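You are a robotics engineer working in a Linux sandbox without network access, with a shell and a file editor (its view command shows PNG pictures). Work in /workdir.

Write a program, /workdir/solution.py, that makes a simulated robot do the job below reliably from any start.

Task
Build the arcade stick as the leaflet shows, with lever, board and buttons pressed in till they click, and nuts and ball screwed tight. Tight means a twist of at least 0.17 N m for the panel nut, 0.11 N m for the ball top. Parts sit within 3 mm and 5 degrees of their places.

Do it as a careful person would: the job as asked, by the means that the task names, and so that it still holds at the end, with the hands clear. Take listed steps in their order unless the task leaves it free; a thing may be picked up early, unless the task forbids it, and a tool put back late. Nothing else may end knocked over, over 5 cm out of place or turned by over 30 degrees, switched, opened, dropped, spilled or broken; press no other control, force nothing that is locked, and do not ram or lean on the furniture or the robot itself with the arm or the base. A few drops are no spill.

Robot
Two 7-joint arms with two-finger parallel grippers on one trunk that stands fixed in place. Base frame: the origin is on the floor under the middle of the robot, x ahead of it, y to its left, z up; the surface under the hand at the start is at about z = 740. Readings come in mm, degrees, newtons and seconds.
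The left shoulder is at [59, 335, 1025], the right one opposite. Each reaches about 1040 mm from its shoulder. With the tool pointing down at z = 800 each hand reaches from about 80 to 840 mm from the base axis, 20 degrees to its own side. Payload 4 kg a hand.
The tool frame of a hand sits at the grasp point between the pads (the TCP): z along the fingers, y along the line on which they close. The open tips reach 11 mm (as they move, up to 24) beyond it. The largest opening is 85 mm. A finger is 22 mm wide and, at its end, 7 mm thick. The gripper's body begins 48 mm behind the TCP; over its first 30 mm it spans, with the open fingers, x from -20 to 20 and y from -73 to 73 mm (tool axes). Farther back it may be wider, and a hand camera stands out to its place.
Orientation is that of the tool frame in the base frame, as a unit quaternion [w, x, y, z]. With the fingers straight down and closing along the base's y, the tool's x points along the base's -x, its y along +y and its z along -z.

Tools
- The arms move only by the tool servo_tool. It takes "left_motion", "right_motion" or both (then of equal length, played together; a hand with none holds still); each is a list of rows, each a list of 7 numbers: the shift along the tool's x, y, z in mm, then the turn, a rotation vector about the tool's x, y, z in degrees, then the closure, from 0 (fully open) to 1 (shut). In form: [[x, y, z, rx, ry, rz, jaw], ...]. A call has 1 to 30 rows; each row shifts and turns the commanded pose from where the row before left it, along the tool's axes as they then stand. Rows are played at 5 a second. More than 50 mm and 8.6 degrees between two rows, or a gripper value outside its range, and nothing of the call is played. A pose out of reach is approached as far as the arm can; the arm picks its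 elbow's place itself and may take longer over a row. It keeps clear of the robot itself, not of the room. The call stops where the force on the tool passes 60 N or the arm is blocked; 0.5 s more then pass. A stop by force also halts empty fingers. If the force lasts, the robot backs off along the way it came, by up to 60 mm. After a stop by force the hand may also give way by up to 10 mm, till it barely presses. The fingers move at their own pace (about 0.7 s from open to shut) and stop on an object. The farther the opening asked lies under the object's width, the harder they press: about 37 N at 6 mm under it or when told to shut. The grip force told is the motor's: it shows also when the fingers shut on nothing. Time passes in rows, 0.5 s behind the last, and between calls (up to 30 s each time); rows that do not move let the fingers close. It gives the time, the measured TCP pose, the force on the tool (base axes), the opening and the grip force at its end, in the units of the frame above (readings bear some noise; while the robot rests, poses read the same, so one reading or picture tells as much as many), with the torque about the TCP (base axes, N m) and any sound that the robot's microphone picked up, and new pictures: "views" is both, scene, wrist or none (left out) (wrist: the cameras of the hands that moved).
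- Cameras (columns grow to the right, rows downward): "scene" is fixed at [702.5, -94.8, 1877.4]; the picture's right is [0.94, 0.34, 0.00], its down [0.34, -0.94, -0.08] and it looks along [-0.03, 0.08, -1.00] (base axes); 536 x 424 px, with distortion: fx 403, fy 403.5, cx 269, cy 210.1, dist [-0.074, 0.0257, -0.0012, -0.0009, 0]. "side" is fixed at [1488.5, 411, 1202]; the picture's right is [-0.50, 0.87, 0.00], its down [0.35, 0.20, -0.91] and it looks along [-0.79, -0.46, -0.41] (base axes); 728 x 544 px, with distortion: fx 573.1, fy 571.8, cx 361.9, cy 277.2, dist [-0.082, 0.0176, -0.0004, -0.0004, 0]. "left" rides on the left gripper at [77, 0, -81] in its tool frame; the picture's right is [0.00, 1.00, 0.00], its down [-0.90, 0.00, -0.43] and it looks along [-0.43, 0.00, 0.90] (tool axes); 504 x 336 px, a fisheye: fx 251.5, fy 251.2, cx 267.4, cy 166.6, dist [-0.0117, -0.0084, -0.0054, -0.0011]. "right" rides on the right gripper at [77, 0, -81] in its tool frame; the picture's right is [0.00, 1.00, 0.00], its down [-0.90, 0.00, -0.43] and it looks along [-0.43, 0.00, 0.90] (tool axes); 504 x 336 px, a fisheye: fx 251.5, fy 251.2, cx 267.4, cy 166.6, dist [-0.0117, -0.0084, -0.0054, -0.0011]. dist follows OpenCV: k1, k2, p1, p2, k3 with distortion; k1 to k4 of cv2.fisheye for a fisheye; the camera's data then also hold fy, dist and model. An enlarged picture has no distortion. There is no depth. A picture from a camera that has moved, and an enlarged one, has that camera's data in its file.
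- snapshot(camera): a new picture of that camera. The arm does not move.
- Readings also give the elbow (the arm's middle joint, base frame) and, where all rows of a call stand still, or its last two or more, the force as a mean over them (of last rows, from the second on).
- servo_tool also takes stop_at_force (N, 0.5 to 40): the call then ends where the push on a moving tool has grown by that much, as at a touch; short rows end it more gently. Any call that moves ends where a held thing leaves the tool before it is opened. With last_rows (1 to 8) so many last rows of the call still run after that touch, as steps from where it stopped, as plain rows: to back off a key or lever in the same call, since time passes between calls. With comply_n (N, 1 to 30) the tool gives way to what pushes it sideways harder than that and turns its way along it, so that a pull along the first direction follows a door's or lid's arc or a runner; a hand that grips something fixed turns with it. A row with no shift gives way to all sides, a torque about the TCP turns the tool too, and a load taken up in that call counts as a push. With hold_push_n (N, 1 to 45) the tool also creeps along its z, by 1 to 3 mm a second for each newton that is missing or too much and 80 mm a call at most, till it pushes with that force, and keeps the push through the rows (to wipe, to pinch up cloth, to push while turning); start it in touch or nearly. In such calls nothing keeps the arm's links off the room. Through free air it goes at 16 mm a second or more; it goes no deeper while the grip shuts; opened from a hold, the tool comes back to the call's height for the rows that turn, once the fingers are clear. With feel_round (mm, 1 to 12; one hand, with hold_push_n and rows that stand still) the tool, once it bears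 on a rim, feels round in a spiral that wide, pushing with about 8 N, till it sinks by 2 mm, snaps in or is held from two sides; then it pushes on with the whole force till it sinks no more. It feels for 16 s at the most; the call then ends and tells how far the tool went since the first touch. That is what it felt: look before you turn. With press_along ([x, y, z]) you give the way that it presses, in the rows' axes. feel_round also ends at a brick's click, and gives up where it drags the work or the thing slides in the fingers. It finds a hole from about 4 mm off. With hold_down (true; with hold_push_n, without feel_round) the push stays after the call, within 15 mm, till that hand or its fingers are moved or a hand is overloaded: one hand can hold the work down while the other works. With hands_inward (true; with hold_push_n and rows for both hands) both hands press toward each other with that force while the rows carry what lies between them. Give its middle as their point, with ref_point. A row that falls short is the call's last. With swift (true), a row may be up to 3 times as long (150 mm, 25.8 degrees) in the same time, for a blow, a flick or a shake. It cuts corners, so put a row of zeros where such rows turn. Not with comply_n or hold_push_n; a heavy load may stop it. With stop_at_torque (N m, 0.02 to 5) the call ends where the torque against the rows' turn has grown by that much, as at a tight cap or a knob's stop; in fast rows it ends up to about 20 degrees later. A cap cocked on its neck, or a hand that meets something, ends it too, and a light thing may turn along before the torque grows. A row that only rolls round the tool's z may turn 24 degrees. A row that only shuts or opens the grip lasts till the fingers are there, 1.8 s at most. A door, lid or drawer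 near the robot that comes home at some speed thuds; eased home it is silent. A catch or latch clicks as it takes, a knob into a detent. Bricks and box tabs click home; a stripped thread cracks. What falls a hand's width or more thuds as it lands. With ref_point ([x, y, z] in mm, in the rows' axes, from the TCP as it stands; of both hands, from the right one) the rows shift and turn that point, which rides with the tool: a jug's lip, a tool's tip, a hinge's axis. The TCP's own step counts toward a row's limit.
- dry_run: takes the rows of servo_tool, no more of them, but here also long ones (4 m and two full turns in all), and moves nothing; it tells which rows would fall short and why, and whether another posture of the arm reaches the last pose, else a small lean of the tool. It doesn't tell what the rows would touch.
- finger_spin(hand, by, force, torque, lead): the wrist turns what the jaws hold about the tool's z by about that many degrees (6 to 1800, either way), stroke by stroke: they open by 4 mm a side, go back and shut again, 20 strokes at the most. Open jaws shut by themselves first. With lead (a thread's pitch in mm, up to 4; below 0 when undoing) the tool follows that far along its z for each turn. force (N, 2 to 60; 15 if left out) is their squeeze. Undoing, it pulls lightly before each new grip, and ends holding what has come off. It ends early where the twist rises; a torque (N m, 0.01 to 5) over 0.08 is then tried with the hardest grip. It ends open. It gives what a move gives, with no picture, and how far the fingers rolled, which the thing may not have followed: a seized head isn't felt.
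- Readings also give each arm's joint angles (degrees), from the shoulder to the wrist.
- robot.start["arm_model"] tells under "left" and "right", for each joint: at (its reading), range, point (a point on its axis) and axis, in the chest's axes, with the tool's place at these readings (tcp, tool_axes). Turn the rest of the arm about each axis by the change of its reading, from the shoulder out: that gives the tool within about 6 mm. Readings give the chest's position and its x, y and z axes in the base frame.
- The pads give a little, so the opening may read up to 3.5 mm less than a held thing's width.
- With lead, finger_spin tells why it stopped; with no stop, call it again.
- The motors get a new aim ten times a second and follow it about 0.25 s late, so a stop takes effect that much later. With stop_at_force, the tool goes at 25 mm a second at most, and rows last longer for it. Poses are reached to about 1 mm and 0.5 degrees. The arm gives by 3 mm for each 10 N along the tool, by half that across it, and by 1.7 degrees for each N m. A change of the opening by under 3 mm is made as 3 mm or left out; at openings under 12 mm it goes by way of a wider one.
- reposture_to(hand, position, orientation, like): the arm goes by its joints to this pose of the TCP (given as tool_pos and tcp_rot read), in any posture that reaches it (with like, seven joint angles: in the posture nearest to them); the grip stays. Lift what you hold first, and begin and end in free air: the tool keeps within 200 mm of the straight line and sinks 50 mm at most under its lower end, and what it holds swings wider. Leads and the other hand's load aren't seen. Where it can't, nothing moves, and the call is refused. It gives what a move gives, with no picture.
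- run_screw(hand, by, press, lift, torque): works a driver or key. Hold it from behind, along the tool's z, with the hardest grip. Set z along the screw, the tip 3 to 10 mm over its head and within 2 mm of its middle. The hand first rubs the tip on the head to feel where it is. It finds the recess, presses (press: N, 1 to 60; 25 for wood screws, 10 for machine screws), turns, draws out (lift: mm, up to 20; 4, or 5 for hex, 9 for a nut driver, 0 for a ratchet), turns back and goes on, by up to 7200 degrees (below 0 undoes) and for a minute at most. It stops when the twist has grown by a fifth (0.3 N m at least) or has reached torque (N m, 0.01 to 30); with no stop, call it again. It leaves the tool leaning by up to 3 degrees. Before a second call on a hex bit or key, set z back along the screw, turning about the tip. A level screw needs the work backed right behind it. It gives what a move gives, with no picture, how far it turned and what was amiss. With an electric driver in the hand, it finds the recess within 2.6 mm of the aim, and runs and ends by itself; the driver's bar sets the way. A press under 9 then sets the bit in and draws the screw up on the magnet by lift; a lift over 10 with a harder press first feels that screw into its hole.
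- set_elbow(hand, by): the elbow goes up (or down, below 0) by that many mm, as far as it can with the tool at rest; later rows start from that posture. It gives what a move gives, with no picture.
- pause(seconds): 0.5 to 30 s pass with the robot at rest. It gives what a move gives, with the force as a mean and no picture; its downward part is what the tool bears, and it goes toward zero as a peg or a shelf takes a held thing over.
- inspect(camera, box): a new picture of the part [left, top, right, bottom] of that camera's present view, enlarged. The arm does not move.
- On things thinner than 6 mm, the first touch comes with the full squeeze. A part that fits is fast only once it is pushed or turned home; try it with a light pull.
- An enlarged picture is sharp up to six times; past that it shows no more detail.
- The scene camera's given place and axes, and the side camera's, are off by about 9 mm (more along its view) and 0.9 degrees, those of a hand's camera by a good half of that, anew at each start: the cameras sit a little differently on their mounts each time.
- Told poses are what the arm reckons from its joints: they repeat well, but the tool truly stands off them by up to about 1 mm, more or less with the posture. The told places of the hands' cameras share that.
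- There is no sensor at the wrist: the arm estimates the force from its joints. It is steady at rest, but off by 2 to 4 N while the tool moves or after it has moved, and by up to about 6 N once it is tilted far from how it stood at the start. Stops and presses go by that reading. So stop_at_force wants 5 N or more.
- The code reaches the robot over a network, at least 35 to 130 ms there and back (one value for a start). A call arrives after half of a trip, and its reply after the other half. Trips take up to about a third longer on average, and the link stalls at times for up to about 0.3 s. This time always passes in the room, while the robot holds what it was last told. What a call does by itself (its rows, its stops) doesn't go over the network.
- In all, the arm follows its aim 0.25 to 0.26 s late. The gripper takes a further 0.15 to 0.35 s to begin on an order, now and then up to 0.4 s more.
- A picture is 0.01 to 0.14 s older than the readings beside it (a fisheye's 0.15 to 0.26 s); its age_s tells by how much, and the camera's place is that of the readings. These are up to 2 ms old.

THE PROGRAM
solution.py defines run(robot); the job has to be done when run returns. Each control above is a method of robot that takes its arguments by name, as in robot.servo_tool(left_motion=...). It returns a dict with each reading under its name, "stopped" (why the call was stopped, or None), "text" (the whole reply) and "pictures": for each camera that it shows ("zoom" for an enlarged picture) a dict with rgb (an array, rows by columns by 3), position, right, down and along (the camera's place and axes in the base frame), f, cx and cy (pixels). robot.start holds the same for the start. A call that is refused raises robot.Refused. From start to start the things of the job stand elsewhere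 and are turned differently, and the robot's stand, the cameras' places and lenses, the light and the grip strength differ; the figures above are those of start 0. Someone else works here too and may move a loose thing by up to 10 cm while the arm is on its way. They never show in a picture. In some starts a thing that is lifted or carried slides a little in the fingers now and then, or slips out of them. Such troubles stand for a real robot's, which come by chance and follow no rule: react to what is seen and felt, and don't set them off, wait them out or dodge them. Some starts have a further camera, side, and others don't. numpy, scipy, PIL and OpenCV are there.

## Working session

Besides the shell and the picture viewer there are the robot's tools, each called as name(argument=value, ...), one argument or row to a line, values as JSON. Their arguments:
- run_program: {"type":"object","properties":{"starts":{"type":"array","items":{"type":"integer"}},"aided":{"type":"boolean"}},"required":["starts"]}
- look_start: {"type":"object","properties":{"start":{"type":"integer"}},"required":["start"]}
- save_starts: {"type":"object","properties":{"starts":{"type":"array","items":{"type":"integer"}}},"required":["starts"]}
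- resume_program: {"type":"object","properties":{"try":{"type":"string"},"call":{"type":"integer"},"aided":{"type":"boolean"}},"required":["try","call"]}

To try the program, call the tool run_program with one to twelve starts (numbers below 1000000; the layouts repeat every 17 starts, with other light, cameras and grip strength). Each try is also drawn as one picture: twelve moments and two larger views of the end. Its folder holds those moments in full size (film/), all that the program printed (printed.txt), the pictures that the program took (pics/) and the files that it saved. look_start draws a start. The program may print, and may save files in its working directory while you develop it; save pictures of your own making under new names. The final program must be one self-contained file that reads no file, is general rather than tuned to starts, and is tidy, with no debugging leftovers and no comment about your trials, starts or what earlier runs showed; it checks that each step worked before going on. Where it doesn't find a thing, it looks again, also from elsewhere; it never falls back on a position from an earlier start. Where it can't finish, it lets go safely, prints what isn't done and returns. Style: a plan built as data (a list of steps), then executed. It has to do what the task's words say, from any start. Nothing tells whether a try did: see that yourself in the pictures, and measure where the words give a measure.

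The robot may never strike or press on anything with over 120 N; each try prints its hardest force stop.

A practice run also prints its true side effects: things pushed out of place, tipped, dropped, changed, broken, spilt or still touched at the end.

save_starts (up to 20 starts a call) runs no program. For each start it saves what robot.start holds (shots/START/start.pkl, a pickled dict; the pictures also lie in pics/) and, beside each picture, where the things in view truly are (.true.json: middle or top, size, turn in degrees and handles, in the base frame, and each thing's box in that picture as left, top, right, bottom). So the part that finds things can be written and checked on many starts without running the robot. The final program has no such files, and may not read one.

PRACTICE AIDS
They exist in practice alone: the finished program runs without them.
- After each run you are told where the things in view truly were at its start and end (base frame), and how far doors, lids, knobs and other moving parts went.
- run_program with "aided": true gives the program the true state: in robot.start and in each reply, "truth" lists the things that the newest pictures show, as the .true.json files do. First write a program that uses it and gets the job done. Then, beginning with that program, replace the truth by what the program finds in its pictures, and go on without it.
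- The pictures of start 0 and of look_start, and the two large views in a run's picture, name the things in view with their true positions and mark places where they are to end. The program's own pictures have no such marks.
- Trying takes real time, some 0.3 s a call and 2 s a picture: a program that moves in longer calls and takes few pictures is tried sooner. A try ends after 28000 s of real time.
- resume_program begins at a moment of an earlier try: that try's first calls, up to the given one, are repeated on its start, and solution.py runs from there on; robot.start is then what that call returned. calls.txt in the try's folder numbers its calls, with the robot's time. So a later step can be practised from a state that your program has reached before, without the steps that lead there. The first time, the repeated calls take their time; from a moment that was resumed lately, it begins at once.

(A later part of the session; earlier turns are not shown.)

```bash
cd /workdir && cat src/j_build.py src/k_plan.py
```

```text
# ---------------------------------------------------------------- building

# entry: the height over its seat at which a part meets its place. home: the height down to which the fingers take it.
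Fit = collections.namedtuple("Fit", "part seat entry home")
TRIES = 8
SWEEP = 135


class Builder(Carrier):
    """Carries out the steps of the plan."""

    # setting the case out

    def case_places(self, fits):
        """Yields places for the case from which all fits are within reach, the best first: (pose, what is in the way)."""
        case, now = self.case, self.case.pose
        others = [t for t in self.loose() if t is not case and t.pose is not None]
        moves = np.array(list(itertools.product(range(-260, 1, 20), range(-100, 301, 20), range(-105, 106, 15))), float)
        goals = np.array([shifted(turned(now, Z * turn, now[:3, 3]), (dx, dy, 0)) for dx, dy, turn in moves])
        cost = np.hypot(*moves[:, :2].T) / 50 + np.abs(moves[:, 2]) / 15 + 4 * moves.any(1)
        shoulders = np.array([hand.arm.shoulder[:2] for hand in self.hands])[:, None]
        for fit in fits:
            far = np.linalg.norm((goals @ fit.seat)[:, :2, 3] - shoulders, axis=2)
            part = next((t for t in others if t.name == fit.part and t.kind is not PANEL), None)
            if part:
                relay = np.linalg.norm(part.middle[:2] - shoulders, axis=2) > 700
                cost += (np.where(far < 690, np.maximum(far - 630, 0) / 30 + np.maximum(380 - far, 0) / 20, np.inf) + 2 * relay).min(0)
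        panel = self.panel
        takes = [way for hand in self.hands for grip in PANEL.grips for way in itertools.islice(
            hand.feasible(holds(panel, grip, [0]), self.bodies(*others), grip.opening), 2)]
        if takes:
            lifted = [flat(0, 0, RIM + 95, 0) @ inverse(panel.pose) @ way.poses[-1] for way in takes]
            spans = np.array([way.hand.arm.span(goals @ T) for way, T in zip(takes, lifted)])
            cost += np.where((spans > 330) & (spans < 700), np.maximum(spans - 640, 0) / 15, np.inf).min(0)
        corners = np.array([(x, y, 0) for x in (-130, 130) for y in (-85, 85)])
        options = []
        for i in np.argsort(cost)[:min(900, np.isfinite(cost).sum())]:
            if self.inset(apply(goals[i], corners)).min() > -10:
                path = [between(now, goals[i], s) for s in np.linspace(0, 1, 8)[1:]]
                swept = self.swept(path, others) if moves[i].any() else []
                if all(t.solid.radius < 70 for t in swept):
                    options.append((cost[i] + sum(2 if t.rest == "lying" else 5 for t in swept), i, swept))
        for _, i, swept in sorted(options, key=lambda option: option[0]):
            yield goals[i], swept

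    def swept(self, path, things):
        """The things that the case comes too near on a path."""
        backs, out = np.array([inverse(T) for T in [self.case.pose] + path]), []
        for thing in things:
            P = np.vstack([apply(T, solid.cloud[::3]) for solid, T in thing.bodies()])
            room = np.linalg.norm(np.maximum(np.abs(placed(backs, P)[..., :2]) - (130, 85), 0), axis=2).min(1)
            if room[1:].min() < min(15, room[0] - 1) or room[-1] < (35 if thing.solid.radius < 70 else 15):
                out.append(thing)
        return out

    def choose_place(self, fits):
        """The best place for the case that the arms can slide it to and work at: (way or None, what is in the way)."""
        now = self.case.pose
        for goal, swept in itertools.islice(self.case_places(fits), 60):
            stays = gap(goal, now) < (1, 1) and gap(goal, now)[1] < 1
            way = None if stays else self.plan_slide(self.case, goal, CASE_PINCHES, swept)
            self.case.pose = goal
            workable = (stays or way) and all(self.fitters(fit, swept) for fit in fits)
            self.case.pose = now
            if workable:
                return way, swept
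        raise Trouble("there is no place for the case within the arms' reach")

    def set_out(self, fits):
        """Slides the case to where the hands reach all of it from above."""
        for _ in range(3):
            way, swept = self.choose_place(fits)
            trace("case", way and (way.hand.name, way.note[:2, 3] - self.case.pose[:2, 3], gap(way.note, self.case.pose)[1]), [t.name for t in swept])
            if way is None:
                return
            path = [between(self.case.pose, way.note, s) for s in np.linspace(0, 1, 8)[1:]]
            reserved = [(Solid(boxes=[box(155, 110, 0, RIM)]), T) for T in path]
            for _ in range(3 * len(swept)):
                blocking = self.swept(path, [t for t in swept if t.pose is not None])
                if blocking:
                    self.stage(blocking[0], self.hands, reserved)
            way = self.plan_slide(self.case, way.note, CASE_PINCHES)
            if way and not self.swept(path, swept):
                self.slide(way, self.case)
                if all(self.fitters(fit) for fit in fits):
                    return
        raise Trouble("the case is not within the arms' reach")

    # fitting a part

    def part(self, fit):
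        """The loose part for a fit: the one in hand, or else the handiest."""
        things = [t for t in self.things if t.name == fit.part and t.seat is None and t.pose is not None]
        if not things:
            raise Trouble(f"the {fit.part} is nowhere to be seen")
        return min(things, key=lambda t: (t in self.loose(), t.rest != "upright", np.linalg.norm(t.middle - self.case.middle)))

    def seating(self, hand, fit, kind, grip, hold, but=()):
        """The best way for a hand to bring a part that is held so down into its place, or None."""
        seats = [(self.case.pose @ fit.seat @ flat(0, 0, fit.home, yaw), 0) for yaw in range(0, 360, kind.period or 30)]
        ways = landings(hold, seats, max(60, fit.entry + 45 - fit.home), 0)
        for way in ways if kind is not PANEL else []:
            way.poses.insert(0, way.poses[0] @ frame(p=-X * kind.solid.radius))
        return self.best_way([hand], ways, grip.opening, but, 180 * (kind in (NUT, BALL)))

    def fitters(self, fit, but=()):
        """The hands that could fit the part."""
        thing = next(t for t in self.things if t.name == fit.part)
        if thing.kind is PANEL:
            return [way.hand for way in [self.plan_take(thing, fit, self.hands, but)] if way]
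        grip = thing.kind.grips[0]
        hold = inverse(backed(tool_pose(grip.point, 0), tip(grip.width) - grip.bite))
        return [hand for hand in self.hands if self.seating(hand, fit, thing.kind, grip, hold, but)]

    def plan_take(self, thing, fit, hands, but=()):
        """The best way to take the thing so that it can be fitted straight away, or None."""
        options = []
        for hand, grip in itertools.product(hands, thing.kind.grips[:None if thing.kind is PANEL else 1]):
            ways = hand.feasible(holds(thing, grip, [0]), self.bodies(thing, *but), grip.opening)
            for way in itertools.islice(ways if thing.rest == "upright" else [], 3):
                down = self.seating(hand, fit, thing.kind, grip, inverse(way.poses[-1]) @ thing.pose, [thing, *but])
                if down:
                    options.append(Way(way.poses, way.cost + down.cost + 2 * hand.parked, grip, hand, way.posture))
                    break
        return cheapest(options)

    def fetch(self, fit):
        """Gets the part into a hand that can fit it. Gives that hand."""
        for _ in range(10):
            thing = self.part(fit)
            for hand in self.hands:
                if hand.load is thing:
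                    return hand
            hands = self.fitters(fit)
            if not hands:
                raise Trouble(f"no arm reaches the place of the {fit.part}")
            way = self.plan_take(thing, fit, hands)
            if way:
                self.take(way, thing)
            else:
                self.stage(thing, hands)
        raise Trouble(f"no arm gets a good hold of the {fit.part}")

    def height(self, hand, fit):
        """How far the load is above its seat, at the fingers."""
        point = hand.grip.point
        return apply(hand.pose @ hand.hold, point)[2] - apply(self.case.pose @ fit.seat, point)[2]

    def bring_over(self, fit):
        """Fetches the part and lines it up over its place. Gives the hand and its pose with the part seated."""
        hand = self.fetch(fit)
        thing, self.last_seat = hand.load, fit.seat
        hand.sounds.clear()
        way = self.seating(hand, fit, thing.kind, hand.grip, hand.hold)
        if not way:
            raise Trouble(f"the {fit.part} can't be fitted as it is held")
        seat = inverse(self.case.pose) @ shifted(way.note, -Z * fit.home)
        self.go(way)
        if thing.kind is not PANEL:
            self.locate_seat(hand, fit.seat[:3, 3] + Z * min(fit.entry, 10))
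        taken = hand.hold
        if not self.check_load(hand) or gap(hand.hold, taken)[1] > 12:
            raise Trouble(f"the {fit.part} has shifted in the fingers")
        goal = self.case.pose @ seat @ inverse(hand.hold)
        hand.move(shifted(goal, Z * (fit.entry + 30)))
        hand.move(shifted(goal, Z * (fit.entry + 6)), 10)
        return hand, goal

    def insert(self, fit, tapping=False):
        """Fetches the part and feels it into its place, by sliding or by tapping. Gives the hand, which still holds it."""
        hand, goal = self.bring_over(fit)
        enough = fit.home + 2 if fit.home else 4.5
        for _ in range(4):
            hand.move(shifted(hand.aim, -Z * (self.height(hand, fit) - fit.home + 1)), 3, 1, stop_at_force=7)
            trace("down", self.height(hand, fit), hand.pose[:2, 3] - goal[:2, 3])
            if self.height(hand, fit) > enough:
                if not tapping:
                    hand.play([], 10, hold_push_n=9, feel_round=4, press_along=(hand.aim[:3, :3].T @ -Z).tolist())
                elif not hand.tap_for_hole(shifted(hand.pose, -Z * 3), 6):
                    break
                trace("felt", self.height(hand, fit), hand.pose[:2, 3] - goal[:2, 3])
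            if self.height(hand, fit) <= enough:
                return hand
        hand.move(shifted(hand.aim, Z * (fit.entry + 20)), 10)
        raise Trouble(f"the {fit.part} does not go into its place")

    def leave(self, hand, thing, fault=None):
        """Lifts the hand off a part; a fault of that part ends the work."""
        hand.move(shifted(hand.aim, Z * HOVER), 12)
        if fault:
            raise Defeat(f"the {thing.name} {fault}")

    def seen_above(self, hand, thing, fit):
        """Looks how far a small part stands above its seat; infinity where it isn't there."""
        seat = self.case.pose @ fit.seat
        shot = hand.look(apply(seat, thing.solid.middle), thing.solid.radius + 20)
        shot.blockers += self.case.bodies()
        score, T = best_fit(shot, thing.solid, [shifted(seat, Z * up) for up in np.arange(-2.5, 13, 2.5)], [1, 1, 3, 0, 0, 0])
        trace("built", thing.name, score, T[:3, 3] - seat[:3, 3], hand.sounds, shot=shot, items=[(thing.solid, T)])
        return T[2, 3] - seat[2, 3] if score > CLEAR and np.linalg.norm((T - seat)[:2, 3]) < 4 else math.inf

    def built_in(self, thing, seat):
        """Makes the thing a part of the case at that seat; with None, a loose thing again."""
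        thing.seat, thing.pose = seat, None
        self.case.solid = merged([(CASE.solid, np.eye(4))] + [(t.solid, t.seat) for t in self.things if t.seat is not None])

    def slip_on(self, fit):
        """Slips the part over the lever's shaft, and looks whether it has gone all the way down."""
        hand = self.insert(fit, tapping=True)
        thing = hand.load
        hand.release(hand.grip.opening)
        self.leave(hand, thing)
        hand.open_to(85)
        for _ in range(3):
            if self.seen_above(hand, thing, fit) < 6:
                return self.built_in(thing, fit.seat)
            hand.roll(-math.copysign(60, hand.joints[6]), self.bodies(thing))
            self.locate_seat(hand, fit.seat[:3, 3])
        raise Trouble(f"the {fit.part} does not sit in its place")

    def over_case(self):
        """Takes an empty hand to where its camera sees all of the case. Gives that hand."""
        ways = [Way([tool_pose(self.case.middle + Z * 120 - 30 * heading(yaw), yaw)]) for yaw in range(0, 360, 30)]
        way = self.best_way([hand for hand in self.hands if not hand.parked], ways, 85) or self.best_way(self.hands, ways, 85)
        if not way:
            raise Trouble("no hand gets a view of the case")
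        self.go(way)
        way.hand.open_to(85)
        return way.hand

    def close_case(self, fit):
        """Lays the panel over the shaft and the studs. Takes it off again where it then doesn't lie level."""
        panel = self.panel
        if panel.seat is None:
            self.locate(self.over_case(), self.case, 12)
            hand = self.insert(fit)
            self.panel_taken = hand, panel.pose, hand.source
            hand.release(hand.grip.opening)
            self.leave(hand, panel)
            self.built_in(panel, fit.seat)
        hand = self.over_case()
        shot, seat = hand.look(), self.case.pose @ fit.seat
        propped = [turned(seat, seat[:3, 0] * angle, apply(seat, -85 * Y)) for angle in (0, 2, 4, 6.5)]
        score, T = best_fit(shot, panel.solid, [T for _, T in search(shot, panel.solid, propped, 15)], [3, 3, 3, 2, 2, 2])
        heights = apply(T, panel.solid.cloud)[:, 2]
        trace("laid", score, np.ptp(heights), shot=shot, items=[(panel.solid, T)])
        if score > CLEAR and np.ptp(heights) > DECK - RIM + 5:
            self.reopen_case(shifted(T, Z * (TABLE + RIM - heights.min())))
        elif self.locate(hand, self.case, 12)[0] > 0.6:
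            return self.built_in(panel, fit.seat)
        raise Trouble("the panel does not lie true on the case")

    def reopen_case(self, pose):
        """Takes the panel, which lies so, with the hold that brought it; so it can go back to where it came from."""
        panel, (hand, home, source) = self.panel, self.panel_taken
        panel.pose = pose
        same = min(holds(panel, hand.grip, [0]), key=lambda way: gap(way.poses[-1] @ hand.hold, pose)[1])
        way = self.best_way([hand], [same], hand.grip.opening, [panel, self.case])
        if way and self.take(way, panel):
            self.built_in(panel, None)
            panel.pose, hand.source = home, source

    def click(self, fit, top, opening):
        """Puts the part in and presses on its top, with the fingers so far open, till it clicks."""
        hand = self.insert(fit)
        thing, above = hand.load, max(self.height(hand, fit), fit.home - 2)
        if not hand.clicked:
            hand.move(shifted(hand.aim, Z * (above - self.height(hand, fit))), 3)
        hand.release(hand.grip.opening)
        for _ in range(3):
            if not hand.clicked:
                seated = backed(frame(hand.aim[:3, :3], apply(self.case.pose @ fit.seat, Z * top)), tip(opening))
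                hand.move(shifted(seated, Z * (above + 6)), 10)
                hand.open_to(opening)
                hand.press(seated, above)
            self.leave(hand, thing)
            if hand.clicked:
                return self.built_in(thing, fit.seat)
            hand.open_to(85)
            self.locate(hand, self.case, 12)
            if self.seen_above(hand, thing, fit) == math.inf:
                raise Trouble(f"the {fit.part} has missed its place")
        raise Defeat(f"the {fit.part} does not click")

    def screw(self, fit, tight):
        """Sets the part on its thread and turns it down till it takes well over the twist that counts as tight."""
        hand = self.insert(fit)
        thing, above = hand.load, self.height(hand, fit)
        seated, turns, twist = shifted(hand.pose, -Z * above), 0.0, 0.0
        thing.pose, hand.load = hand.pose @ hand.hold, None
        for _ in range(8):
            made, twist = hand.spin(1080, 2.5 * tight)
            turns += made
            if twist >= tight:
                break
            hand.open_to(hand.grip.opening)
            hand.move(frame(hand.aim[:3, :3], seated[:3, 3] + Z * max(0, above - turns * PITCH - 1)))
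        hand.open_to(hand.grip.opening)
        self.leave(hand, thing, "does not screw tight" if twist < tight else "jams" if turns * PITCH < above - 3 else None)
        self.built_in(thing, fit.seat)

    def crown(self, fit, tight):
        """Lets the ball down onto the shaft, runs it down its thread between barely touching fingers, and tightens it.

        A firm grip on the turning ball would prise the lever out of its clips, so that is kept for the last few degrees.
        """
        hand, seated = self.bring_over(fit)
        thing, source, light, twist = hand.load, hand.load.pose, hand.grip.width - 1.1, 0.0
        if not hand.tap_for_hole(shifted(seated, Z * fit.home), fit.entry + 3 - fit.home):
            hand.move(shifted(seated, Z * (fit.entry + 30)))
            raise Trouble(f"the {fit.part} does not go onto the shaft")
        hand.release(hand.grip.opening)
        if self.seen_above(hand, thing, fit) > fit.entry:
            raise Trouble(f"the {fit.part} has come off the shaft")
        heights = seated[2, 3] + np.maximum(4 - 0.7 * PITCH * np.arange(24), 0)
        for strokes, height in enumerate(heights):
            hand.wind_to(-SWEEP, height)
            if strokes:
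                self.centre_on(hand, thing)
            hand.open_to(light)
            hand.wind_to(SWEEP, height)
            self.centre_on(hand, thing)
            if strokes >= 5 and not hand.popped:
                hand.open_to(light)
                twist = hand.spin(8 if strokes < 9 else 60, 2 * tight, force=3)[1]
                hand.open_to(hand.grip.opening)
                hand.play([], 6)
            if twist >= tight or hand.popped:
                break
        if hand.popped:
            self.uncrown(hand, thing, heights[5::-1])
            thing.pose = source
            raise Trouble("the lever has come out of its clips")
        down = self.seen_above(hand, thing, fit) < 3
        self.leave(hand, thing, "does not screw tight" if twist < tight else None if down else "jams")
        self.built_in(thing, fit.seat)

    def centre_on(self, hand, thing):
        """Opens the fingers and sets them evenly on both sides of the thing, as they stood when they carried it."""
        hand.open_to(hand.grip.opening)
        shot = hand.look(apply(hand.pose @ hand.hold, thing.solid.middle), thing.solid.radius + 14)
        T, across = hand.pose @ hand.hold, hand.pose[:3, 1]
        seen = best_fit(shot, thing.solid, [T] + [T for _, T in search(shot, thing.solid, [T], 3)], [2, 2, 4, 0, 0, 0])[1]
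        trace("centre", (seen - T)[:3, 3] @ across, (seen - T)[:3, 3], hand.sounds)
        hand.settle((hand.pose + seen - T)[:3, 3], across)

    def uncrown(self, hand, thing, heights):
        """Takes the ball off again: the lever clicks only when its own shaft is pressed."""
        for height in heights:
            hand.open_to(hand.grip.opening)
            hand.wind_to(SWEEP, height)
            hand.open_to(hand.grip.width - 5)
            hand.wind_to(-SWEEP, height)
        hand.open_to(0)
        hand.load = thing
        if hand.move(shifted(hand.aim, Z * 25), 2, 1, stop_at_force=9)["stopped"]:
            hand.release(hand.grip.opening)
            self.leave(hand, thing, "does not come off the loose lever")

    def press_home(self, thing):
        """Presses on the top of a clipped part: a button's plunger, or the end of the lever's shaft."""
        top = apply(thing.seat, Z * (thing.solid.cloud[:, 2].max() + 1 + tip(0)))
        ways = [Way([tool_pose(apply(self.case.pose, top) + Z * up, yaw) for up in (HOVER, 0)]) for yaw in range(0, 360, 30)]
        way = self.best_way(self.hands, ways, 0)
        if not way:
            raise Trouble(f"no arm reaches the {thing.name}")
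        hand = way.hand
        self.go(way)
        hand.open_to(85)
        self.locate_seat(hand, (*top[:2], DECK))
        hand.open_to(0)
        hand.sounds.clear()
        hand.press(frame(hand.aim[:3, :3], apply(self.case.pose, top)), 2)
        self.leave(hand, thing)

    def reclip(self):
        """Where a catch was heard to come loose, presses on the clipped parts, the nearest first, till it is home again."""
        clipped = [t for t in self.things if t.seat is not None and t.kind in (LEVER, BOARD, BUTTON, SMALL)]
        clipped.sort(key=lambda thing: gap(thing.seat, self.last_seat)[0])
        queue = 2 * [thing for thing in clipped if thing.kind is not BOARD]
        while sum(hand.catches for hand in self.hands) < len(clipped):
            if not queue:
                raise Defeat("a catch has come loose")
            self.press_home(queue.pop(0))

    # carrying on after trouble

    def attempt(self, step):
        """Carries out a step; after trouble, empties the hands, looks afresh and tries again."""
        for tries in range(TRIES):
            try:
                if tries:
                    self.clear_hands()
                if tries and self.table is not None:
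                    self.take_stock()
                self.reclip()
                return step.action(self, *step.arguments)
            except Defeat:
                raise
            except Exception as trouble:
                print(f"{step.what}: {trouble}")
                trace("TROUBLE", step.what, trouble, "" if isinstance(trouble, (Trouble, self.robot.Refused)) else __import__("traceback").format_exc())
        raise Defeat(f"it went wrong {TRIES} times")

    def withdraw(self):
        """Lets go of anything still held and takes the hands away from the work."""
        for action in (self.clear_hands, *[functools.partial(self.park, hand) for hand in self.hands]):
            try:
                action()
            except Exception as trouble:
                print(f"withdraw the hands: {trouble}")


# ---------------------------------------------------------------- the plan

Step = collections.namedtuple("Step", "what action arguments")


def fit_at(part, place, height, entry, home):
    return Fit(part, flat(*place, height, 0), entry, home)


# The leaflet's steps: how, which part goes where in the case, and the figures that the action needs.
FITTINGS = [
    (Builder.click, fit_at("lever", LEVER_AT, FLOOR, 8, 3.5), 32.5, 30),
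    (Builder.click, fit_at("board", BOARD_AT, 13.5, 6, 2), 13, 18),
    (Builder.close_case, fit_at("panel", (0, 0), RIM, 46, 0)),
    *[(Builder.screw, fit_at("nut", stud, DECK, 12, 6), 0.17) for stud in STUDS],
    *[(Builder.click, fit_at(colour + " button", hole, DECK - SHANK, 26, 13), 34, 0)
      for colour, holes in BUTTON_HOLES.items() for hole in holes],
    *[(Builder.click, fit_at("small button", hole, DECK - SHANK, 26, 13), 34, 0) for hole in SMALL_HOLES],
    (Builder.slip_on, fit_at("sleeve", LEVER_AT, 43.5, 53, 0)),
    (Builder.slip_on, fit_at("dust cover", LEVER_AT, DECK, 42, 0)),
    (Builder.crown, fit_at("ball", LEVER_AT, 100.9, 10.5, 6.6), 0.11),
]
PLAN = [
    Step("find the parts", Builder.get_bearings, []),
    Step("set the case out", Builder.set_out, [[fit for _, fit, *_ in FITTINGS]]),
    *[Step(f"fit the {fit.part}", action, [fit, *figures]) for action, fit, *figures in FITTINGS],
    Step("put the leaflet back", Builder.restore_easel, []),
]


def run(robot):
    builder, left = Builder(robot), list(PLAN)
    try:
        while left:
            builder.attempt(left[0])
            left.pop(0)
            check(builder, f"s{len(PLAN) - len(left)}")
    except Defeat as defeat:
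        undone = collections.Counter(step.what for step in left)
        print(f"Stopped at '{left[0].what}': {defeat}.")
        print("Not done:", ", ".join(what + f" ({count} of them)" * (count > 1) for what, count in undone.items()))
    builder.withdraw()
```

```bash
cd /workdir && cat src/f_hand.py
```

```text
# ---------------------------------------------------------------- the hands

SPAN = (262.0, 726.0)
STAND = 125.0
PUSH = 50.0


class Trouble(Exception):
    """A step didn't go as it should; it may after a fresh look."""


class Defeat(Exception):
    """Something went wrong that the hands can't mend."""


def tip(opening):
    """How far the fingertips reach beyond the TCP."""
    return math.sqrt(57 ** 2 - (opening / 2 - 5.5) ** 2) - 32.8


def hand_spheres(opening):
    """The gripper and its camera as spheres (x, y, z, r) in the tool frame."""
    h, t = opening / 2, tip(opening)
    half = [(x, h + 1, t - 1, 1) for x in (-10, 10)] + [(x, h + 6, t - 1, 1) for x in (-10, 10)]
    half += [(x, h + 3.5, t - z, 3.5) for x in (-7.5, 0, 7.5) for z in (3.5, 11, 19, 27, 34)]
    half += [(x, h + 9, t - z, 4) for x in (-4, 4) for z in (10, 19, 28)]
    half += [(x, h + y, t - 48, 11) for x in (-7, 7) for y in (7, 17)]
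    half += [(x, 44 + opening / 5.3, -70, 13) for x in (-6, 6)]
    half += [(0, 22, -68, 20), (-41, 10, -84, 16), (52, 25, -131, 23)]
    rest = [(0, 0, -68, 20), (80, 0, -87, 25), (50, 0, -100, 22), (0, 0, -100, 41), (0, 0, -130, 43)]
    rest += [(0, 0, z, 48) for z in (-165, -205, -245, -280)]
    return np.array(half + [(x, -y, z, r) for x, y, z, r in half] + rest, float)


def gripper(opening):
    """What the fingers hide from the hand's camera."""
    h, t = opening / 2, tip(opening)
    side = [((-11, h, t - 38), (11, h + 7.5, t)), ((-8, h, t - 38), (8, h + 13, t - 8)), ((-19.5, h - 2, t - 62), (19.5, h + 30, t - 38))]
    other = [((a[0], -b[1], a[2]), (b[0], -a[1], b[2])) for a, b in side]
    return Solid(boxes=side + other + [((-20, -60, -100), (20, 60, -48))])


def placed(poses, spheres):
    return np.einsum("...ij,nj->...ni", poses[..., :3, :3], spheres[:, :3]) + poses[..., None, :3, 3]


class Way:
    """Tool poses that follow each other, the first in free air; note says what they are for."""

    def __init__(self, poses, cost=0.0, note=None, hand=None, posture=None):
        self.poses, self.cost, self.note, self.hand, self.posture = poses, cost, note, hand, posture


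def cheapest(ways):
    return min((way for way in ways if way), key=lambda way: way.cost, default=None)


class Hand:
    def __init__(self, robot, name, readings):
        self.robot, self.name, self.readings = robot, name, readings
        chest = frame(np.array(readings["chest axes"], float).T, readings["chest position"])
        self.arm = Kinematics(readings["arm_model"][name], chest)
        x, y, _ = self.arm.shoulder
        self.trunk = [(Solid([(-20, 0, 35, TABLE, 1900), (x, -y, 80, TABLE, 1500)]), np.eye(4))]
        self.opening = min(85.0, self.width)
        self.load = self.hold = self.grip = self.source = None
        self.lens = readings["pictures"][name]
        self.mount = inverse(self.pose) @ Shot(self.lens).told
        self.fix = np.eye(4)
        self.aim, self.parked, self.sounds, self.catches = self.pose, False, [], 0

    # readings

    def read(self, key):
        return self.readings[f"{self.name}_{key}"]

    @property
    def pose(self):
        w, x, y, z = self.read("tcp_rot")
        return frame(Rotation.from_quat([x, y, z, w]).as_matrix(), self.read("tool_pos"))

    @property
    def joints(self):
        return np.array(self.read("joint angles"), float)

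    @property
    def force(self):
        return np.array(self.read("ft_force"), float)

    @property
    def width(self):
        return float(self.read("width"))

    @property
    def clicked(self):
        """Whether the last catch that was heard went home and not loose."""
        return bool(self.sounds) and not self.popped

    @property
    def popped(self):
        return self.sounds[-1:] == ["pop"]

    # what it can do

    def spheres(self):
        """The hand's spheres with points all over its load."""
        own = hand_spheres(min(85.0, self.width))
        if self.load is None:
            return own
        cloud = self.load.solid.cloud
        axes = [np.linspace(a, b, 2 + int((b - a) / 25)) for a, b in zip(cloud.min(0), cloud.max(0))]
        points = np.vstack([cloud[::1 + len(cloud) // 50], list(itertools.product(*axes))])
        points = points[self.load.solid.distance(points) < 1]
        return np.vstack([own, np.c_[apply(self.hold, points), np.zeros(len(points))]])

    def arm_room(self, points, bodies):
        s = np.linspace(0.1, 1, 10)[:, None]
        links = np.concatenate([points[:, None, a] + s * (points[:, None, b] - points[:, None, a]) for a, b in ((1, 3), (3, 5))], 1)
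        radii = np.r_[[54] * 9, 64, [50] * 9, 58]
        return np.minimum(clearance(bodies + self.trunk, links, radii), (links[..., 2] - radii).min(1) - TABLE)

    def feasible(self, ways, bodies, opening, roll=0):
        """Yields the ways that the arm can follow clear of the bodies, about the cheapest first."""
        ways = [w for w in ways if all(SPAN[0] < s < SPAN[1] for s in self.arm.span(np.array(w.poses)))]
        if not ways:
            return
        spheres, goals = hand_spheres(opening), np.array([w.poses for w in ways])
        spheres = np.vstack([spheres @ flat(0, 0, 0, a) for a in np.linspace(-roll, roll, 1 + 2 * math.ceil(roll / 30))])
        centres, radii = placed(goals, spheres), spheres[:, 3]
        free = ((centres[..., 2] - radii).min((1, 2)) > TABLE + 0.5) & ((centres[..., 0] - radii).min((1, 2)) > STAND)
        room = np.full(len(ways), -1.0)
        room[free] = clearance(bodies, centres[free], radii).min(1)
        stretch = np.maximum(self.arm.span(goals).max(1) - 670, 0)
        cost = np.array([w.cost for w in ways]) + 12 / (1 + np.maximum(room, 0)) + stretch / 20
        order = [i for i in np.argsort(cost, kind="stable") if room[i] > 0]
        for first in range(0, len(order), 16):
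            batch = np.array(order[first:first + 16])
            index, Q = self.arm.postures(goals[batch, -1])
            index, extra = batch[index], np.zeros(len(Q))
            for k in reversed(range(goals.shape[1])):
                if not len(Q):
                    break
                Q, good = self.arm.solve(goals[index, k], Q)
                points, slack = self.arm.chain(Q)[1], self.arm.slack(Q)
                room = self.arm_room(points, bodies)
                extra = np.maximum(extra, 20 / (3 + np.maximum(room, 0)) + 20 / np.maximum(slack, 1))
                good &= (room > 0) & (slack > 5) & (np.abs(Q[:, 6]) < max(45, 170 - roll))
                index, Q, extra = index[good], Q[good], extra[good]
            total = cost[index] + extra + np.abs(Q[:, 2]) / 60 + np.abs(Q - self.joints).max(1) / 90
            ranked = np.argsort(total)
            for i in ranked[np.sort(np.unique(index[ranked], return_index=True)[1])]:
                yield Way(ways[index[i]].poses, total[i], ways[index[i]].note, self, Q[i])

    def route(self, goal, bodies):
        """Postures that lead to the goal clear of the bodies: lifting the arm at the shoulder, or else by a detour."""
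        spheres = self.spheres()

        def room(Q):
            T, points, _ = self.arm.chain(Q)
            centres, radii = placed(T, spheres), spheres[:, 3]
            return np.min([clearance(bodies + self.trunk, centres, radii), (centres[..., 2] - radii).min(1) - TABLE,
                           self.arm_room(points, bodies) + 10], 0)

        def clear(a, b, need):
            return self.arm.slack(b) > 3 and room(np.linspace(a, b, 2 + int(np.abs(b - a).max() / 2.5))).min() >= need

        ends, lifts = room([self.joints, goal]).min() - 1.5, (0, 5, 10, 18, 30, 45, 60)
        pairs = sorted(itertools.product(lifts, lifts), key=lambda pair: sum(pair) + 4 * np.count_nonzero(pair))
        plain = [-np.outer(pair, np.eye(7)[1]) for pair in pairs]
        detours = np.random.default_rng(0).uniform(-1, 1, (300, 2, 7)) * (25, 25, 15, 25, 15, 25, 0) - 15 * np.eye(7)[1]
        detours = sorted(detours, key=np.linalg.norm)
        for need, (up, down) in itertools.product((min(15, ends), min(5, ends - 1)), plain + detours):
            stops = [self.joints, self.joints + up, goal + down, goal]
            if all(clear(stops[i], stops[i + 1], need) for i in (2, 0, 1)):
                return stops
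        raise Trouble(f"the {self.name} arm finds no free way")

    # moving

    def call(self, control, **arguments):
        reply = getattr(self.robot, control)(**arguments)
        self.readings.update({key: value for key, value in reply.items() if key != "pictures"})
        for sound in re.findall("snap|click|pop", reply.get("heard") or ""):
            self.sounds.append(sound)
            self.catches += -1 if sound == "pop" else 1
        if self.load and "left the tool" in (reply["stopped"] or ""):
            self.aim = self.pose
            self.play([], 4)
        if self.load and self.width < 2.5:
            thing, self.load, self.aim = self.load, None, self.pose
            thing.pose, thing.last = None, self.pose[:3, 3]
            raise Trouble(f"the {thing.name} has slipped out of the fingers")
        return reply

    def swing(self, posture, pose=None, halvings=2):
        """Goes straight by the joints to a posture; in two halves, where the robot finds no way."""
        T = self.arm.chain(posture)[0][0] if pose is None else pose
        x, y, z, w = Rotation.from_matrix(T[:3, :3]).as_quat().tolist()
        try:
            reply = self.call("reposture_to", hand=self.name, position=T[:3, 3].tolist(), orientation=[w, x, y, z],
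                              like=posture.tolist())
        except self.robot.Refused:
            if not halvings:
                raise
            self.swing((self.joints + posture) / 2, None, halvings - 1)
            return self.swing(posture, pose, halvings - 1)
        self.aim = self.pose if reply["stopped"] else T
        if reply["stopped"]:
            raise Trouble(f"the {self.name} arm stopped on its way: {reply['stopped']}")

    def travel(self, posture, pose, bodies):
        """Goes clear of the bodies to a posture, whose tool pose is given."""
        stops, self.parked = self.route(posture, bodies), False
        vias = []
        for a, b in zip(stops, stops[1:]):
            pieces = math.ceil((np.abs(b - a) / ([55] * 6 + [150])).max())
            vias += [a + (b - a) * (i + 1) / pieces for i in range(pieces)]
        for q in vias[:-1]:
            self.swing(q)
        self.swing(posture, pose)

    def play(self, poses, still=0, **options):
        """Goes through the poses, a row each, and stays for some rows more."""
        jaw = float(np.clip(1 - self.opening / 85, 0, 1))
        steps = [inverse(a) @ b for a, b in zip([self.aim] + poses, poses)]
        rows = [[*S[:3, 3].tolist(), *rotvec(S).tolist(), jaw] for S in steps] + [[0.0] * 6 + [jaw]] * still
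        for first in range(0, len(rows), 30):
            reply = self.call("servo_tool", **{self.name + "_motion": rows[first:first + 30]}, **options)
            if reply["stopped"]:
                break
        self.aim = self.pose if reply["stopped"] or "hold_push_n" in options else ([self.aim] + poses)[-1]
        return reply

    def move(self, goal, pace=20.0, still=0, **options):
        """A straight move of pace mm a row."""
        shift, turn = gap(self.aim, goal)
        return self.play(glide(self.aim, goal, max(1, math.ceil(max(shift, 3.5 * turn) / pace))), still, **options)

    def press(self, seated, above):
        """Comes down on a part that stands so far above its seat, and pushes ever harder till it clicks.

        The arm gives sideways under load; the aim is corrected for that, so that the push stays straight.
        """
        self.move(shifted(seated, Z * (above + 6)), 10, 2)
        rest = self.force
        self.move(shifted(seated, -Z * 2), 3, 1, stop_at_force=7)
        trace("touch", self.pose[:3, 3] - seated[:3, 3])
        for _ in range(14):
            felt, drift = self.force - rest, (self.pose - seated)[:3, 3]
            if self.clicked or felt[2] > PUSH - 2:
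                break
            aside = np.clip(0.25 * felt - 0.5 * drift, -3, 3) * (1, 1, 0)
            if self.move(shifted(self.aim, aside - Z * np.clip(0.3 * (PUSH - felt[2]), 1.5, 5)), 2.5, 3)["stopped"]:
                break
        trace("pressed", self.force - rest, (self.pose - seated)[:3, 3], self.sounds)
        if not self.clicked:
            self.play([], 15, hold_push_n=45)
            trace("leaned", self.force - rest, (self.pose - seated)[:3, 3], self.sounds)
            self.play([], 10, hold_push_n=1)
        self.move(shifted(seated, Z * 10), 5)

    def wind_to(self, angle, height):
        """Turns the upright hand, clockwise as seen from above, by its last joint alone; rows would swing the elbow too."""
        posture = np.r_[self.joints[:6], angle * self.arm.roll_sense]
        by = angle - self.joints[6] * self.arm.roll_sense
        self.swing(posture, tool_pose((*self.aim[:2, 3], height), bearing(self.aim[:3, 0]) - by))

    def settle(self, point, along):
        """Bobs the hand, whose joints stick a little, till it stands level with the point along a direction."""
        for _ in range(10):
            short = (point - self.pose[:3, 3]) @ along
            trace("settle", short)
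            if abs(short) < 0.16:
                return
            goal = shifted(self.aim, 0.5 * short * along)
            self.play([shifted(goal, Z * 2), goal], 1)

    def tap_for_hole(self, sunk, rise):
        """Dips the load, from so far up, at one spot after another till it goes down to the sunk pose's height."""
        spots = [r * heading(a) for r in np.arange(0, 3, 0.25) for a in range(0, 360, 10)]
        lag = np.zeros(3)
        for _ in range(40):
            low = shifted(sunk, spots[0] - lag)
            self.play([shifted(low, Z * rise * k) for k in (1, 1, 0.7, 0.35, 0)], 2)
            off = (self.pose - sunk)[:3, 3]
            trace("tap", spots[0], off, self.force)
            if off[2] < 1.3:
                return True
            lag = 0.5 * (lag + (self.pose - low)[:3, 3] * (1, 1, 0))
            spots = [spot for spot in spots if np.linalg.norm((spot - off)[:2]) > 0.55] or spots
            self.play([shifted(low, Z * rise)])
        return False

    def spin(self, by, torque, **options):
        """Screws on what is between the fingers. Gives the turns made, and the twist that it took in the end, if any."""
        reply = self.call("finger_spin", hand=self.name, by=by, lead=PITCH, torque=torque, **options)
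        self.aim, self.opening, why = self.pose, self.width, reply["stopped"] or ""
        slipped = re.search(r"at about ([0-9.]+) N m", why)
        trace("spun", reply["fingers rolled"], why, self.sounds)
        return reply["fingers rolled"] / 360, float(slipped[1]) if slipped else torque if "torque asked" in why else 0.0

    def roll(self, by, bodies):
        """Turns the last joint alone."""
        self.travel(self.joints + by * np.eye(7)[6], self.aim @ flat(0, 0, 0, by * self.arm.roll_sense), bodies)

    def open_to(self, opening):
        self.opening = float(np.clip(opening, 0, 85))
        return self.play([], 1)

    def release(self, opening):
        """Leaves the load where it is."""
        self.load.pose, self.load = self.pose @ self.hold, None
        self.open_to(opening)

    def look(self, P=None, half=60.0):
        """A picture from the hand's camera: the whole view, or what lies within half mm of P, enlarged."""
        self.play([], 1)
        if P is None:
            shot = Shot(self.call("snapshot", camera=self.name)["pictures"][self.name], self.fix)
        else:
            whole = Shot(self.lens)
            whole.pose = self.pose @ self.mount @ self.fix
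            r = np.clip(half * whole.scale(P), 30, whole.size.min() / 2 - 1)
            uv = np.clip(whole.project(P), r, whole.size - r - 1)
            picture = self.call("inspect", camera=self.name, box=np.r_[uv - r, uv + r].round().astype(int).tolist())
            shot = Shot(picture["pictures"]["zoom"], self.fix)
            shot = Shot(reduced(picture["pictures"]["zoom"], min(1.0, 3.0 / shot.scale(P))), self.fix)
        shot.blockers = [(gripper(self.width), self.pose)] + (self.load.bodies(self.pose @ self.hold) if self.load else [])
        return shot
```

run_program(
  starts=[117,118,119],
)

```text
start 117: the program ran to its end; ended at 2256 s after 1016 calls; force stops 0; side effects: none; picture: runs/061_start117/film.png
truly, at the start (base frame, mm): arcade stick case middle [670.0, 95.0, 773.0], turned 180.0 degrees; top panel middle [981.0, 162.0, 754.0], turned 170.0 degrees; shaft sleeve middle [297.0, -48.0, 760.0], turned 50.0 degrees; dust cover middle [491.0, 199.0, 746.0], turned 22.0 degrees; lever unit middle [866.0, -32.0, 766.0], turned 37.0 degrees; encoder board middle [1004.0, 19.0, 746.0], turned 9.0 degrees; arcade button middle [477.0, 17.0, 757.0], turned -85.0 degrees; arcade button middle [432.0, -77.0, 757.0], turned -101.0 degrees; arcade button middle [551.0, 258.0, 757.0], turned 91.0 degrees; arcade button middle [641.0, -65.0, 757.0], turned 80.0 degrees; arcade button middle [398.0, -14.0, 757.0], turned 179.0 degrees; arcade button middle [338.0, -114.0, 757.0], turned 140.0 degrees; arcade button middle [638.0, 265.0, 757.0], turned 77.0 degrees; arcade button middle [491.0, 123.0, 757.0], turned 52.0 degrees; small button middle [396.0, 155.0, 753.0], turned 99.0 degrees; small button middle [715.0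, 225.0, 753.0], turned -138.0 degrees
truly, at the end (base frame, mm): arcade stick case middle [573.0, 80.0, 773.0], turned -135.0 degrees; top panel middle [573.0, 79.0, 792.0], turned -135.0 degrees; shaft sleeve middle [614.0, 155.0, 805.0], turned 126.0 degrees; dust cover middle [614.0, 154.0, 800.0], turned 38.0 degrees; lever unit middle [614.0, 155.0, 792.0], turned 45.0 degrees; encoder board middle [652.0, 99.0, 760.0], turned -135.0 degrees; arcade button middle [575.0, 105.0, 785.0], turned 79.0 degrees; arcade button middle [547.0, 133.0, 785.0], turned -90.0 degrees; arcade button middle [557.0, 68.0, 785.0], turned 106.0 degrees; arcade button middle [529.0, 96.0, 785.0], turned 155.0 degrees; arcade button middle [501.0, 69.0, 785.0], turned -168.0 degrees; arcade button middle [529.0, 41.0, 785.0], turned 154.0 degrees; arcade button middle [468.0, 46.0, 785.0], turned 36.0 degrees; arcade button middle [497.0, 18.0, 785.0], turned 98.0 degrees; small button middle [572.0, -2.0, 785.0], turned -127.0 degrees; small button middle [599.0, 26.0, 785.0], turned 118.0 degrees
fit the red button: the red button is not where it was

start 118: the program ran to its end; ended at 2201 s after 980 calls; force stops 0; side effects: none; picture: runs/061_start118/film.png
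truly, at the start (base frame, mm): arcade stick case middle [648.0, -48.0, 773.0], turned 178.0 degrees; top panel middle [974.0, -136.0, 754.0], turned -173.0 degrees; shaft sleeve middle [611.0, -182.0, 760.0], turned 28.0 degrees; dust cover middle [311.0, 36.0, 746.0], turned 136.0 degrees; lever unit middle [970.0, -353.0, 766.0], turned 69.0 degrees; encoder board middle [543.0, -188.0, 746.0], turned 104.0 degrees; arcade button middle [357.0, -69.0, 757.0], turned 112.0 degrees; arcade button middle [433.0, -169.0, 757.0], turned -21.0 degrees; arcade button middle [458.0, -3.0, 757.0], turned 120.0 degrees; arcade button middle [289.0, -32.0, 757.0], turned -126.0 degrees; arcade button middle [250.0, -115.0, 757.0], turned 124.0 degrees; arcade button middle [641.0, 118.0, 757.0], turned -11.0 degrees; arcade button middle [285.0, -186.0, 757.0], turned -14.0 degrees; arcade button middle [319.0, -304.0, 757.0], turned -52.0 degrees; small button middle [464.0, -95.0, 753.0], turned -55.0 degrees; small button middle [783.0, -191.0, 753.0], turned -24.0 degrees
truly, at the end (base frame, mm): arcade stick case middle [535.0, 7.0, 773.0], turned 147.0 degrees; top panel middle [535.0, 7.0, 792.0], turned 147.0 degrees; shaft sleeve middle [617.0, -17.0, 805.0], turned 24.0 degrees; dust cover middle [616.0, -17.0, 800.0], turned 68.0 degrees; lever unit middle [617.0, -17.0, 792.0], turned 147.0 degrees; encoder board middle [571.0, -66.0, 760.0], turned 147.0 degrees; arcade button middle [583.0, 44.0, 785.0], turned 144.0 degrees; arcade button middle [561.0, 10.0, 785.0], turned 5.0 degrees; arcade button middle [543.0, 54.0, 785.0], turned 57.0 degrees; arcade button middle [521.0, 20.0, 785.0], turned -97.0 degrees; arcade button middle [488.0, 42.0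, 785.0], turned 152.0 degrees; arcade button middle [510.0, 75.0, 785.0], turned -80.0 degrees; arcade button middle [481.0, 102.0, 785.0], turned 71.0 degrees; arcade button middle [459.0, 68.0, 785.0], turned 5.0 degrees; small button middle [489.0, -30.0, 785.0], turned 29.0 degrees; small button middle [456.0, -9.0, 785.0], turned -93.0 degrees

start 119: the program ran to its end; ended at 2284 s after 1032 calls; force stops 0; side effects: none; picture: runs/061_start119/film.png
truly, at the start (base frame, mm): arcade stick case middle [716.0, 86.0, 773.0], turned 82.0 degrees; top panel middle [988.0, 0.0, 754.0], turned -180.0 degrees; shaft sleeve middle [503.0, 50.0, 760.0], turned -108.0 degrees; dust cover middle [311.0, -90.0, 746.0], turned 42.0 degrees; lever unit middle [810.0, -151.0, 766.0], turned 115.0 degrees; encoder board middle [1046.0, -307.0, 746.0], turned 132.0 degrees; arcade button middle [361.0, -230.0, 757.0], turned 89.0 degrees; arcade button middle [555.0, 111.0, 757.0], turned 160.0 degrees; arcade button middle [362.0, -16.0, 757.0], turned 12.0 degrees; arcade button middle [247.0, -71.0, 757.0], turned -68.0 degrees; arcade button middle [348.0, 265.0, 757.0], turned -119.0 degrees; arcade button middle [261.0, 159.0, 757.0], turned -170.0 degrees; arcade button middle [417.0, 77.0, 757.0], turned -134.0 degrees; arcade button middle [464.0, -130.0, 757.0], turned -101.0 degrees; small button middle [495.0, 138.0, 753.0], turned 71.0 degrees; small button middle [573.0, 22.0, 753.0], turned 77.0 degrees
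truly, at the end (base frame, mm): arcade stick case middle [597.0, 219.0, 773.0], turned 81.0 degrees; top panel middle [597.0, 220.0, 792.0], turned 81.0 degrees; shaft sleeve middle [608.0, 134.0, 805.0], turned -86.0 degrees; dust cover middle [607.0, 134.0, 800.0], turned 118.0 degrees; lever unit middle [608.0, 134.0, 792.0], turned 171.0 degrees; encoder board middle [544.0, 157.0, 760.0], turned -99.0 degrees; arcade button middle [650.0, 191.0, 785.0], turned 170.0 degrees; arcade button middle [611.0, 197.0, 785.0], turned 86.0 degrees; arcade button middle [643.0, 232.0, 785.0], turned 93.0 degrees; arcade button middle [604.0, 238.0, 785.0], turned 73.0 degrees; arcade button middle [649.0, 270.0, 785.0], turned -95.0 degrees; arcade button middle [610.0, 277.0, 785.0], turned -91.0 degrees; arcade button middle [662.0, 308.0, 785.0], turned -84.0 degrees; arcade button middle [623.0, 314.0, 785.0], turned -80.0 degrees; small button middle [545.0, 247.0, 785.0], turned 13.0 degrees; small button middle [551.0, 286.0, 785.0], turned 133.0 degrees
```

```bash
cd /workdir && cat audit.py | head -70; for s in 117 118 119; do python3 audit.py runs/061_start$s; done
```

```text
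import sys,re,glob
for d in sorted(glob.glob(f'/workdir/runs/{sys.argv[1]}*')):
    L=open(d+'/log.txt').read().splitlines();T=[l[3:] for l in L if l.startswith('## ')]
    print('==',d.split('/')[-1],'snaps',sum("heard: snap" in l for l in L),'pops',sum("heard: pop" in l for l in L),'other',set(re.findall(r"heard: ((?!snap|pop)[^']*)",'\n'.join(L))) or '')
    part='';felt=[];low=[];sp={}
    for l in T:
        w=l.split()
        if w[0]=='took': part=w[1]
        if w[0]=='felt': felt.append(part[:5]+w[1][:-1])
        if w[0]=='leaned': felt.append('LEAN'+part)
        if w[0] in('locate','load','built','seat','lost'):
            s=float(re.search(r' (-?\d\.\d\d)',l)[1])
            if s<.58: low.append(f"{w[0]}:{w[1][:5]} {s} {w[-1]}")
        if w[0]=='load':
            m=re.search(r' -?\d\.\d\d (\S+) \[(.*?)\] \[(.*?)\]',l);r=max(abs(float(x)) for x in m[3].split())
            if abs(float(m[1]))>2.5 or r>5: low.append(f"shift:{w[1][:5]} {m[1]} rot{r:.0f} {w[-1]}")
        if w[0]=='spun': sp.setdefault(part,[]).append(w[1][:-3]+('T' if 'asked' in l else ('S'+re.search(r'about ([\d.]+) N m',l)[1]) if ' N m' in l else ''))
        if w[0]=='tap': sp.setdefault('taps',[]).append('.')
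        if w[0] in('TROUBLE','CRASH'): print('  ',l[:150])
    print('   felt',*felt);print('   low',*low,sep='; ');print('  ',*[k+' '+','.join(v) for k,v in sp.items()])
```

```bash
cd /workdir && cat tmp/xs.sh; for s in 117 118 119; do grep -c '' runs/061_start$s/log.txt; grep -n 'TROUBLE\|## laid\|## built\|## spun' runs/061_start$s/log.txt | cut -c1-200; done
```

```text
grep '^## ' runs/$1_*/log.txt | awk '/light/{print ""} /stroke/{printf "%s/%s%s ", $3,$5,($0~/pop/?"POP":"")} /centre/{gsub(/[][]/,"");printf "c%s z%s ",$3,$6} /spun/{printf "spun%d%s%s | ",$3,($0~/rose/?"TIGHT":""),($0~/pop/?"POP":"")} /SOUNDS/{print}'
1302
403:## laid 0.90 5.42 v029
436:## spun 910.00  []
440:## spun 900.00  []
444:## spun 360.00 the twist at the wrist rose to the torque asked for []
480:## spun 880.00  []
484:## spun 720.00  []
488:## spun 592.00 the twist at the wrist rose to the torque asked for []
497:## TROUBLE fit the red button the red button is not where it was 
1041:## built sleeve 0.95 [ 0.44 0.93 -0.75] [] v090
1074:## built dust cover 0.86 [ 0.24 -0.66 0.79] [] v095
1105:## built ball 0.93 [-0.08 0.34 4.54] [] v100
1219:## spun 8.00  []
1243:## spun 8.00  []
1265:## spun 8.00  []
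1291:## spun 0.00 the twist at the wrist rose to the torque asked for []
1296:## built ball 0.92 [-0.47 0.4  0.05] [] v101
1294
351:## laid 0.91 4.75 v024
386:## spun 880.00  []
390:## spun 900.00  []
394:## spun 412.00 the twist at the wrist rose to the torque asked for []
425:## spun 890.00  []
429:## spun 900.00  []
433:## spun 373.00 the twist at the wrist rose to the torque asked for []
962:## built sleeve 0.93 [ 0.2 -0.7 -0.69] ['pop', 'snap'] v080
1020:## built dust cover 0.79 [-0.06 0.06 -0.28] [] v085
1051:## built ball 0.93 [-0.06 -0.38 3.99] [] v090
1193:## spun 8.00  []
1217:## spun 8.00  []
1239:## spun 8.00  []
1273:## spun 0.00 the twist at the wrist rose to the torque asked for []
1278:## built ball 0.95 [0.22 0.08 0.14] [] v091
1340
435:## laid 0.93 7.03 v029
467:## spun 880.00  []
471:## spun 900.00  []
475:## spun 373.00 the twist at the wrist rose to the torque asked for []
507:## spun 940.00  []
511:## spun 720.00  []
515:## spun 490.00 the twist at the wrist rose to the torque asked for []
970:## built sleeve 0.94 [ 0.27 0.71 -1.25] [] v083
1017:## built dust cover 0.93 [-0.79 -0.54 0.8 ] [] v088
1084:## built ball 0.95 [-1.1 -0.45 3.55] [] v093
1215:## spun 8.00  []
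1237:## spun 8.00  []
1257:## spun 8.00  []
1293:## spun 8.00  []
1319:## spun 1.00 the twist at the wrist rose to the torque asked for []
1324:## built ball 0.95 [-0.57 -0.78 0.07] [] v094
```

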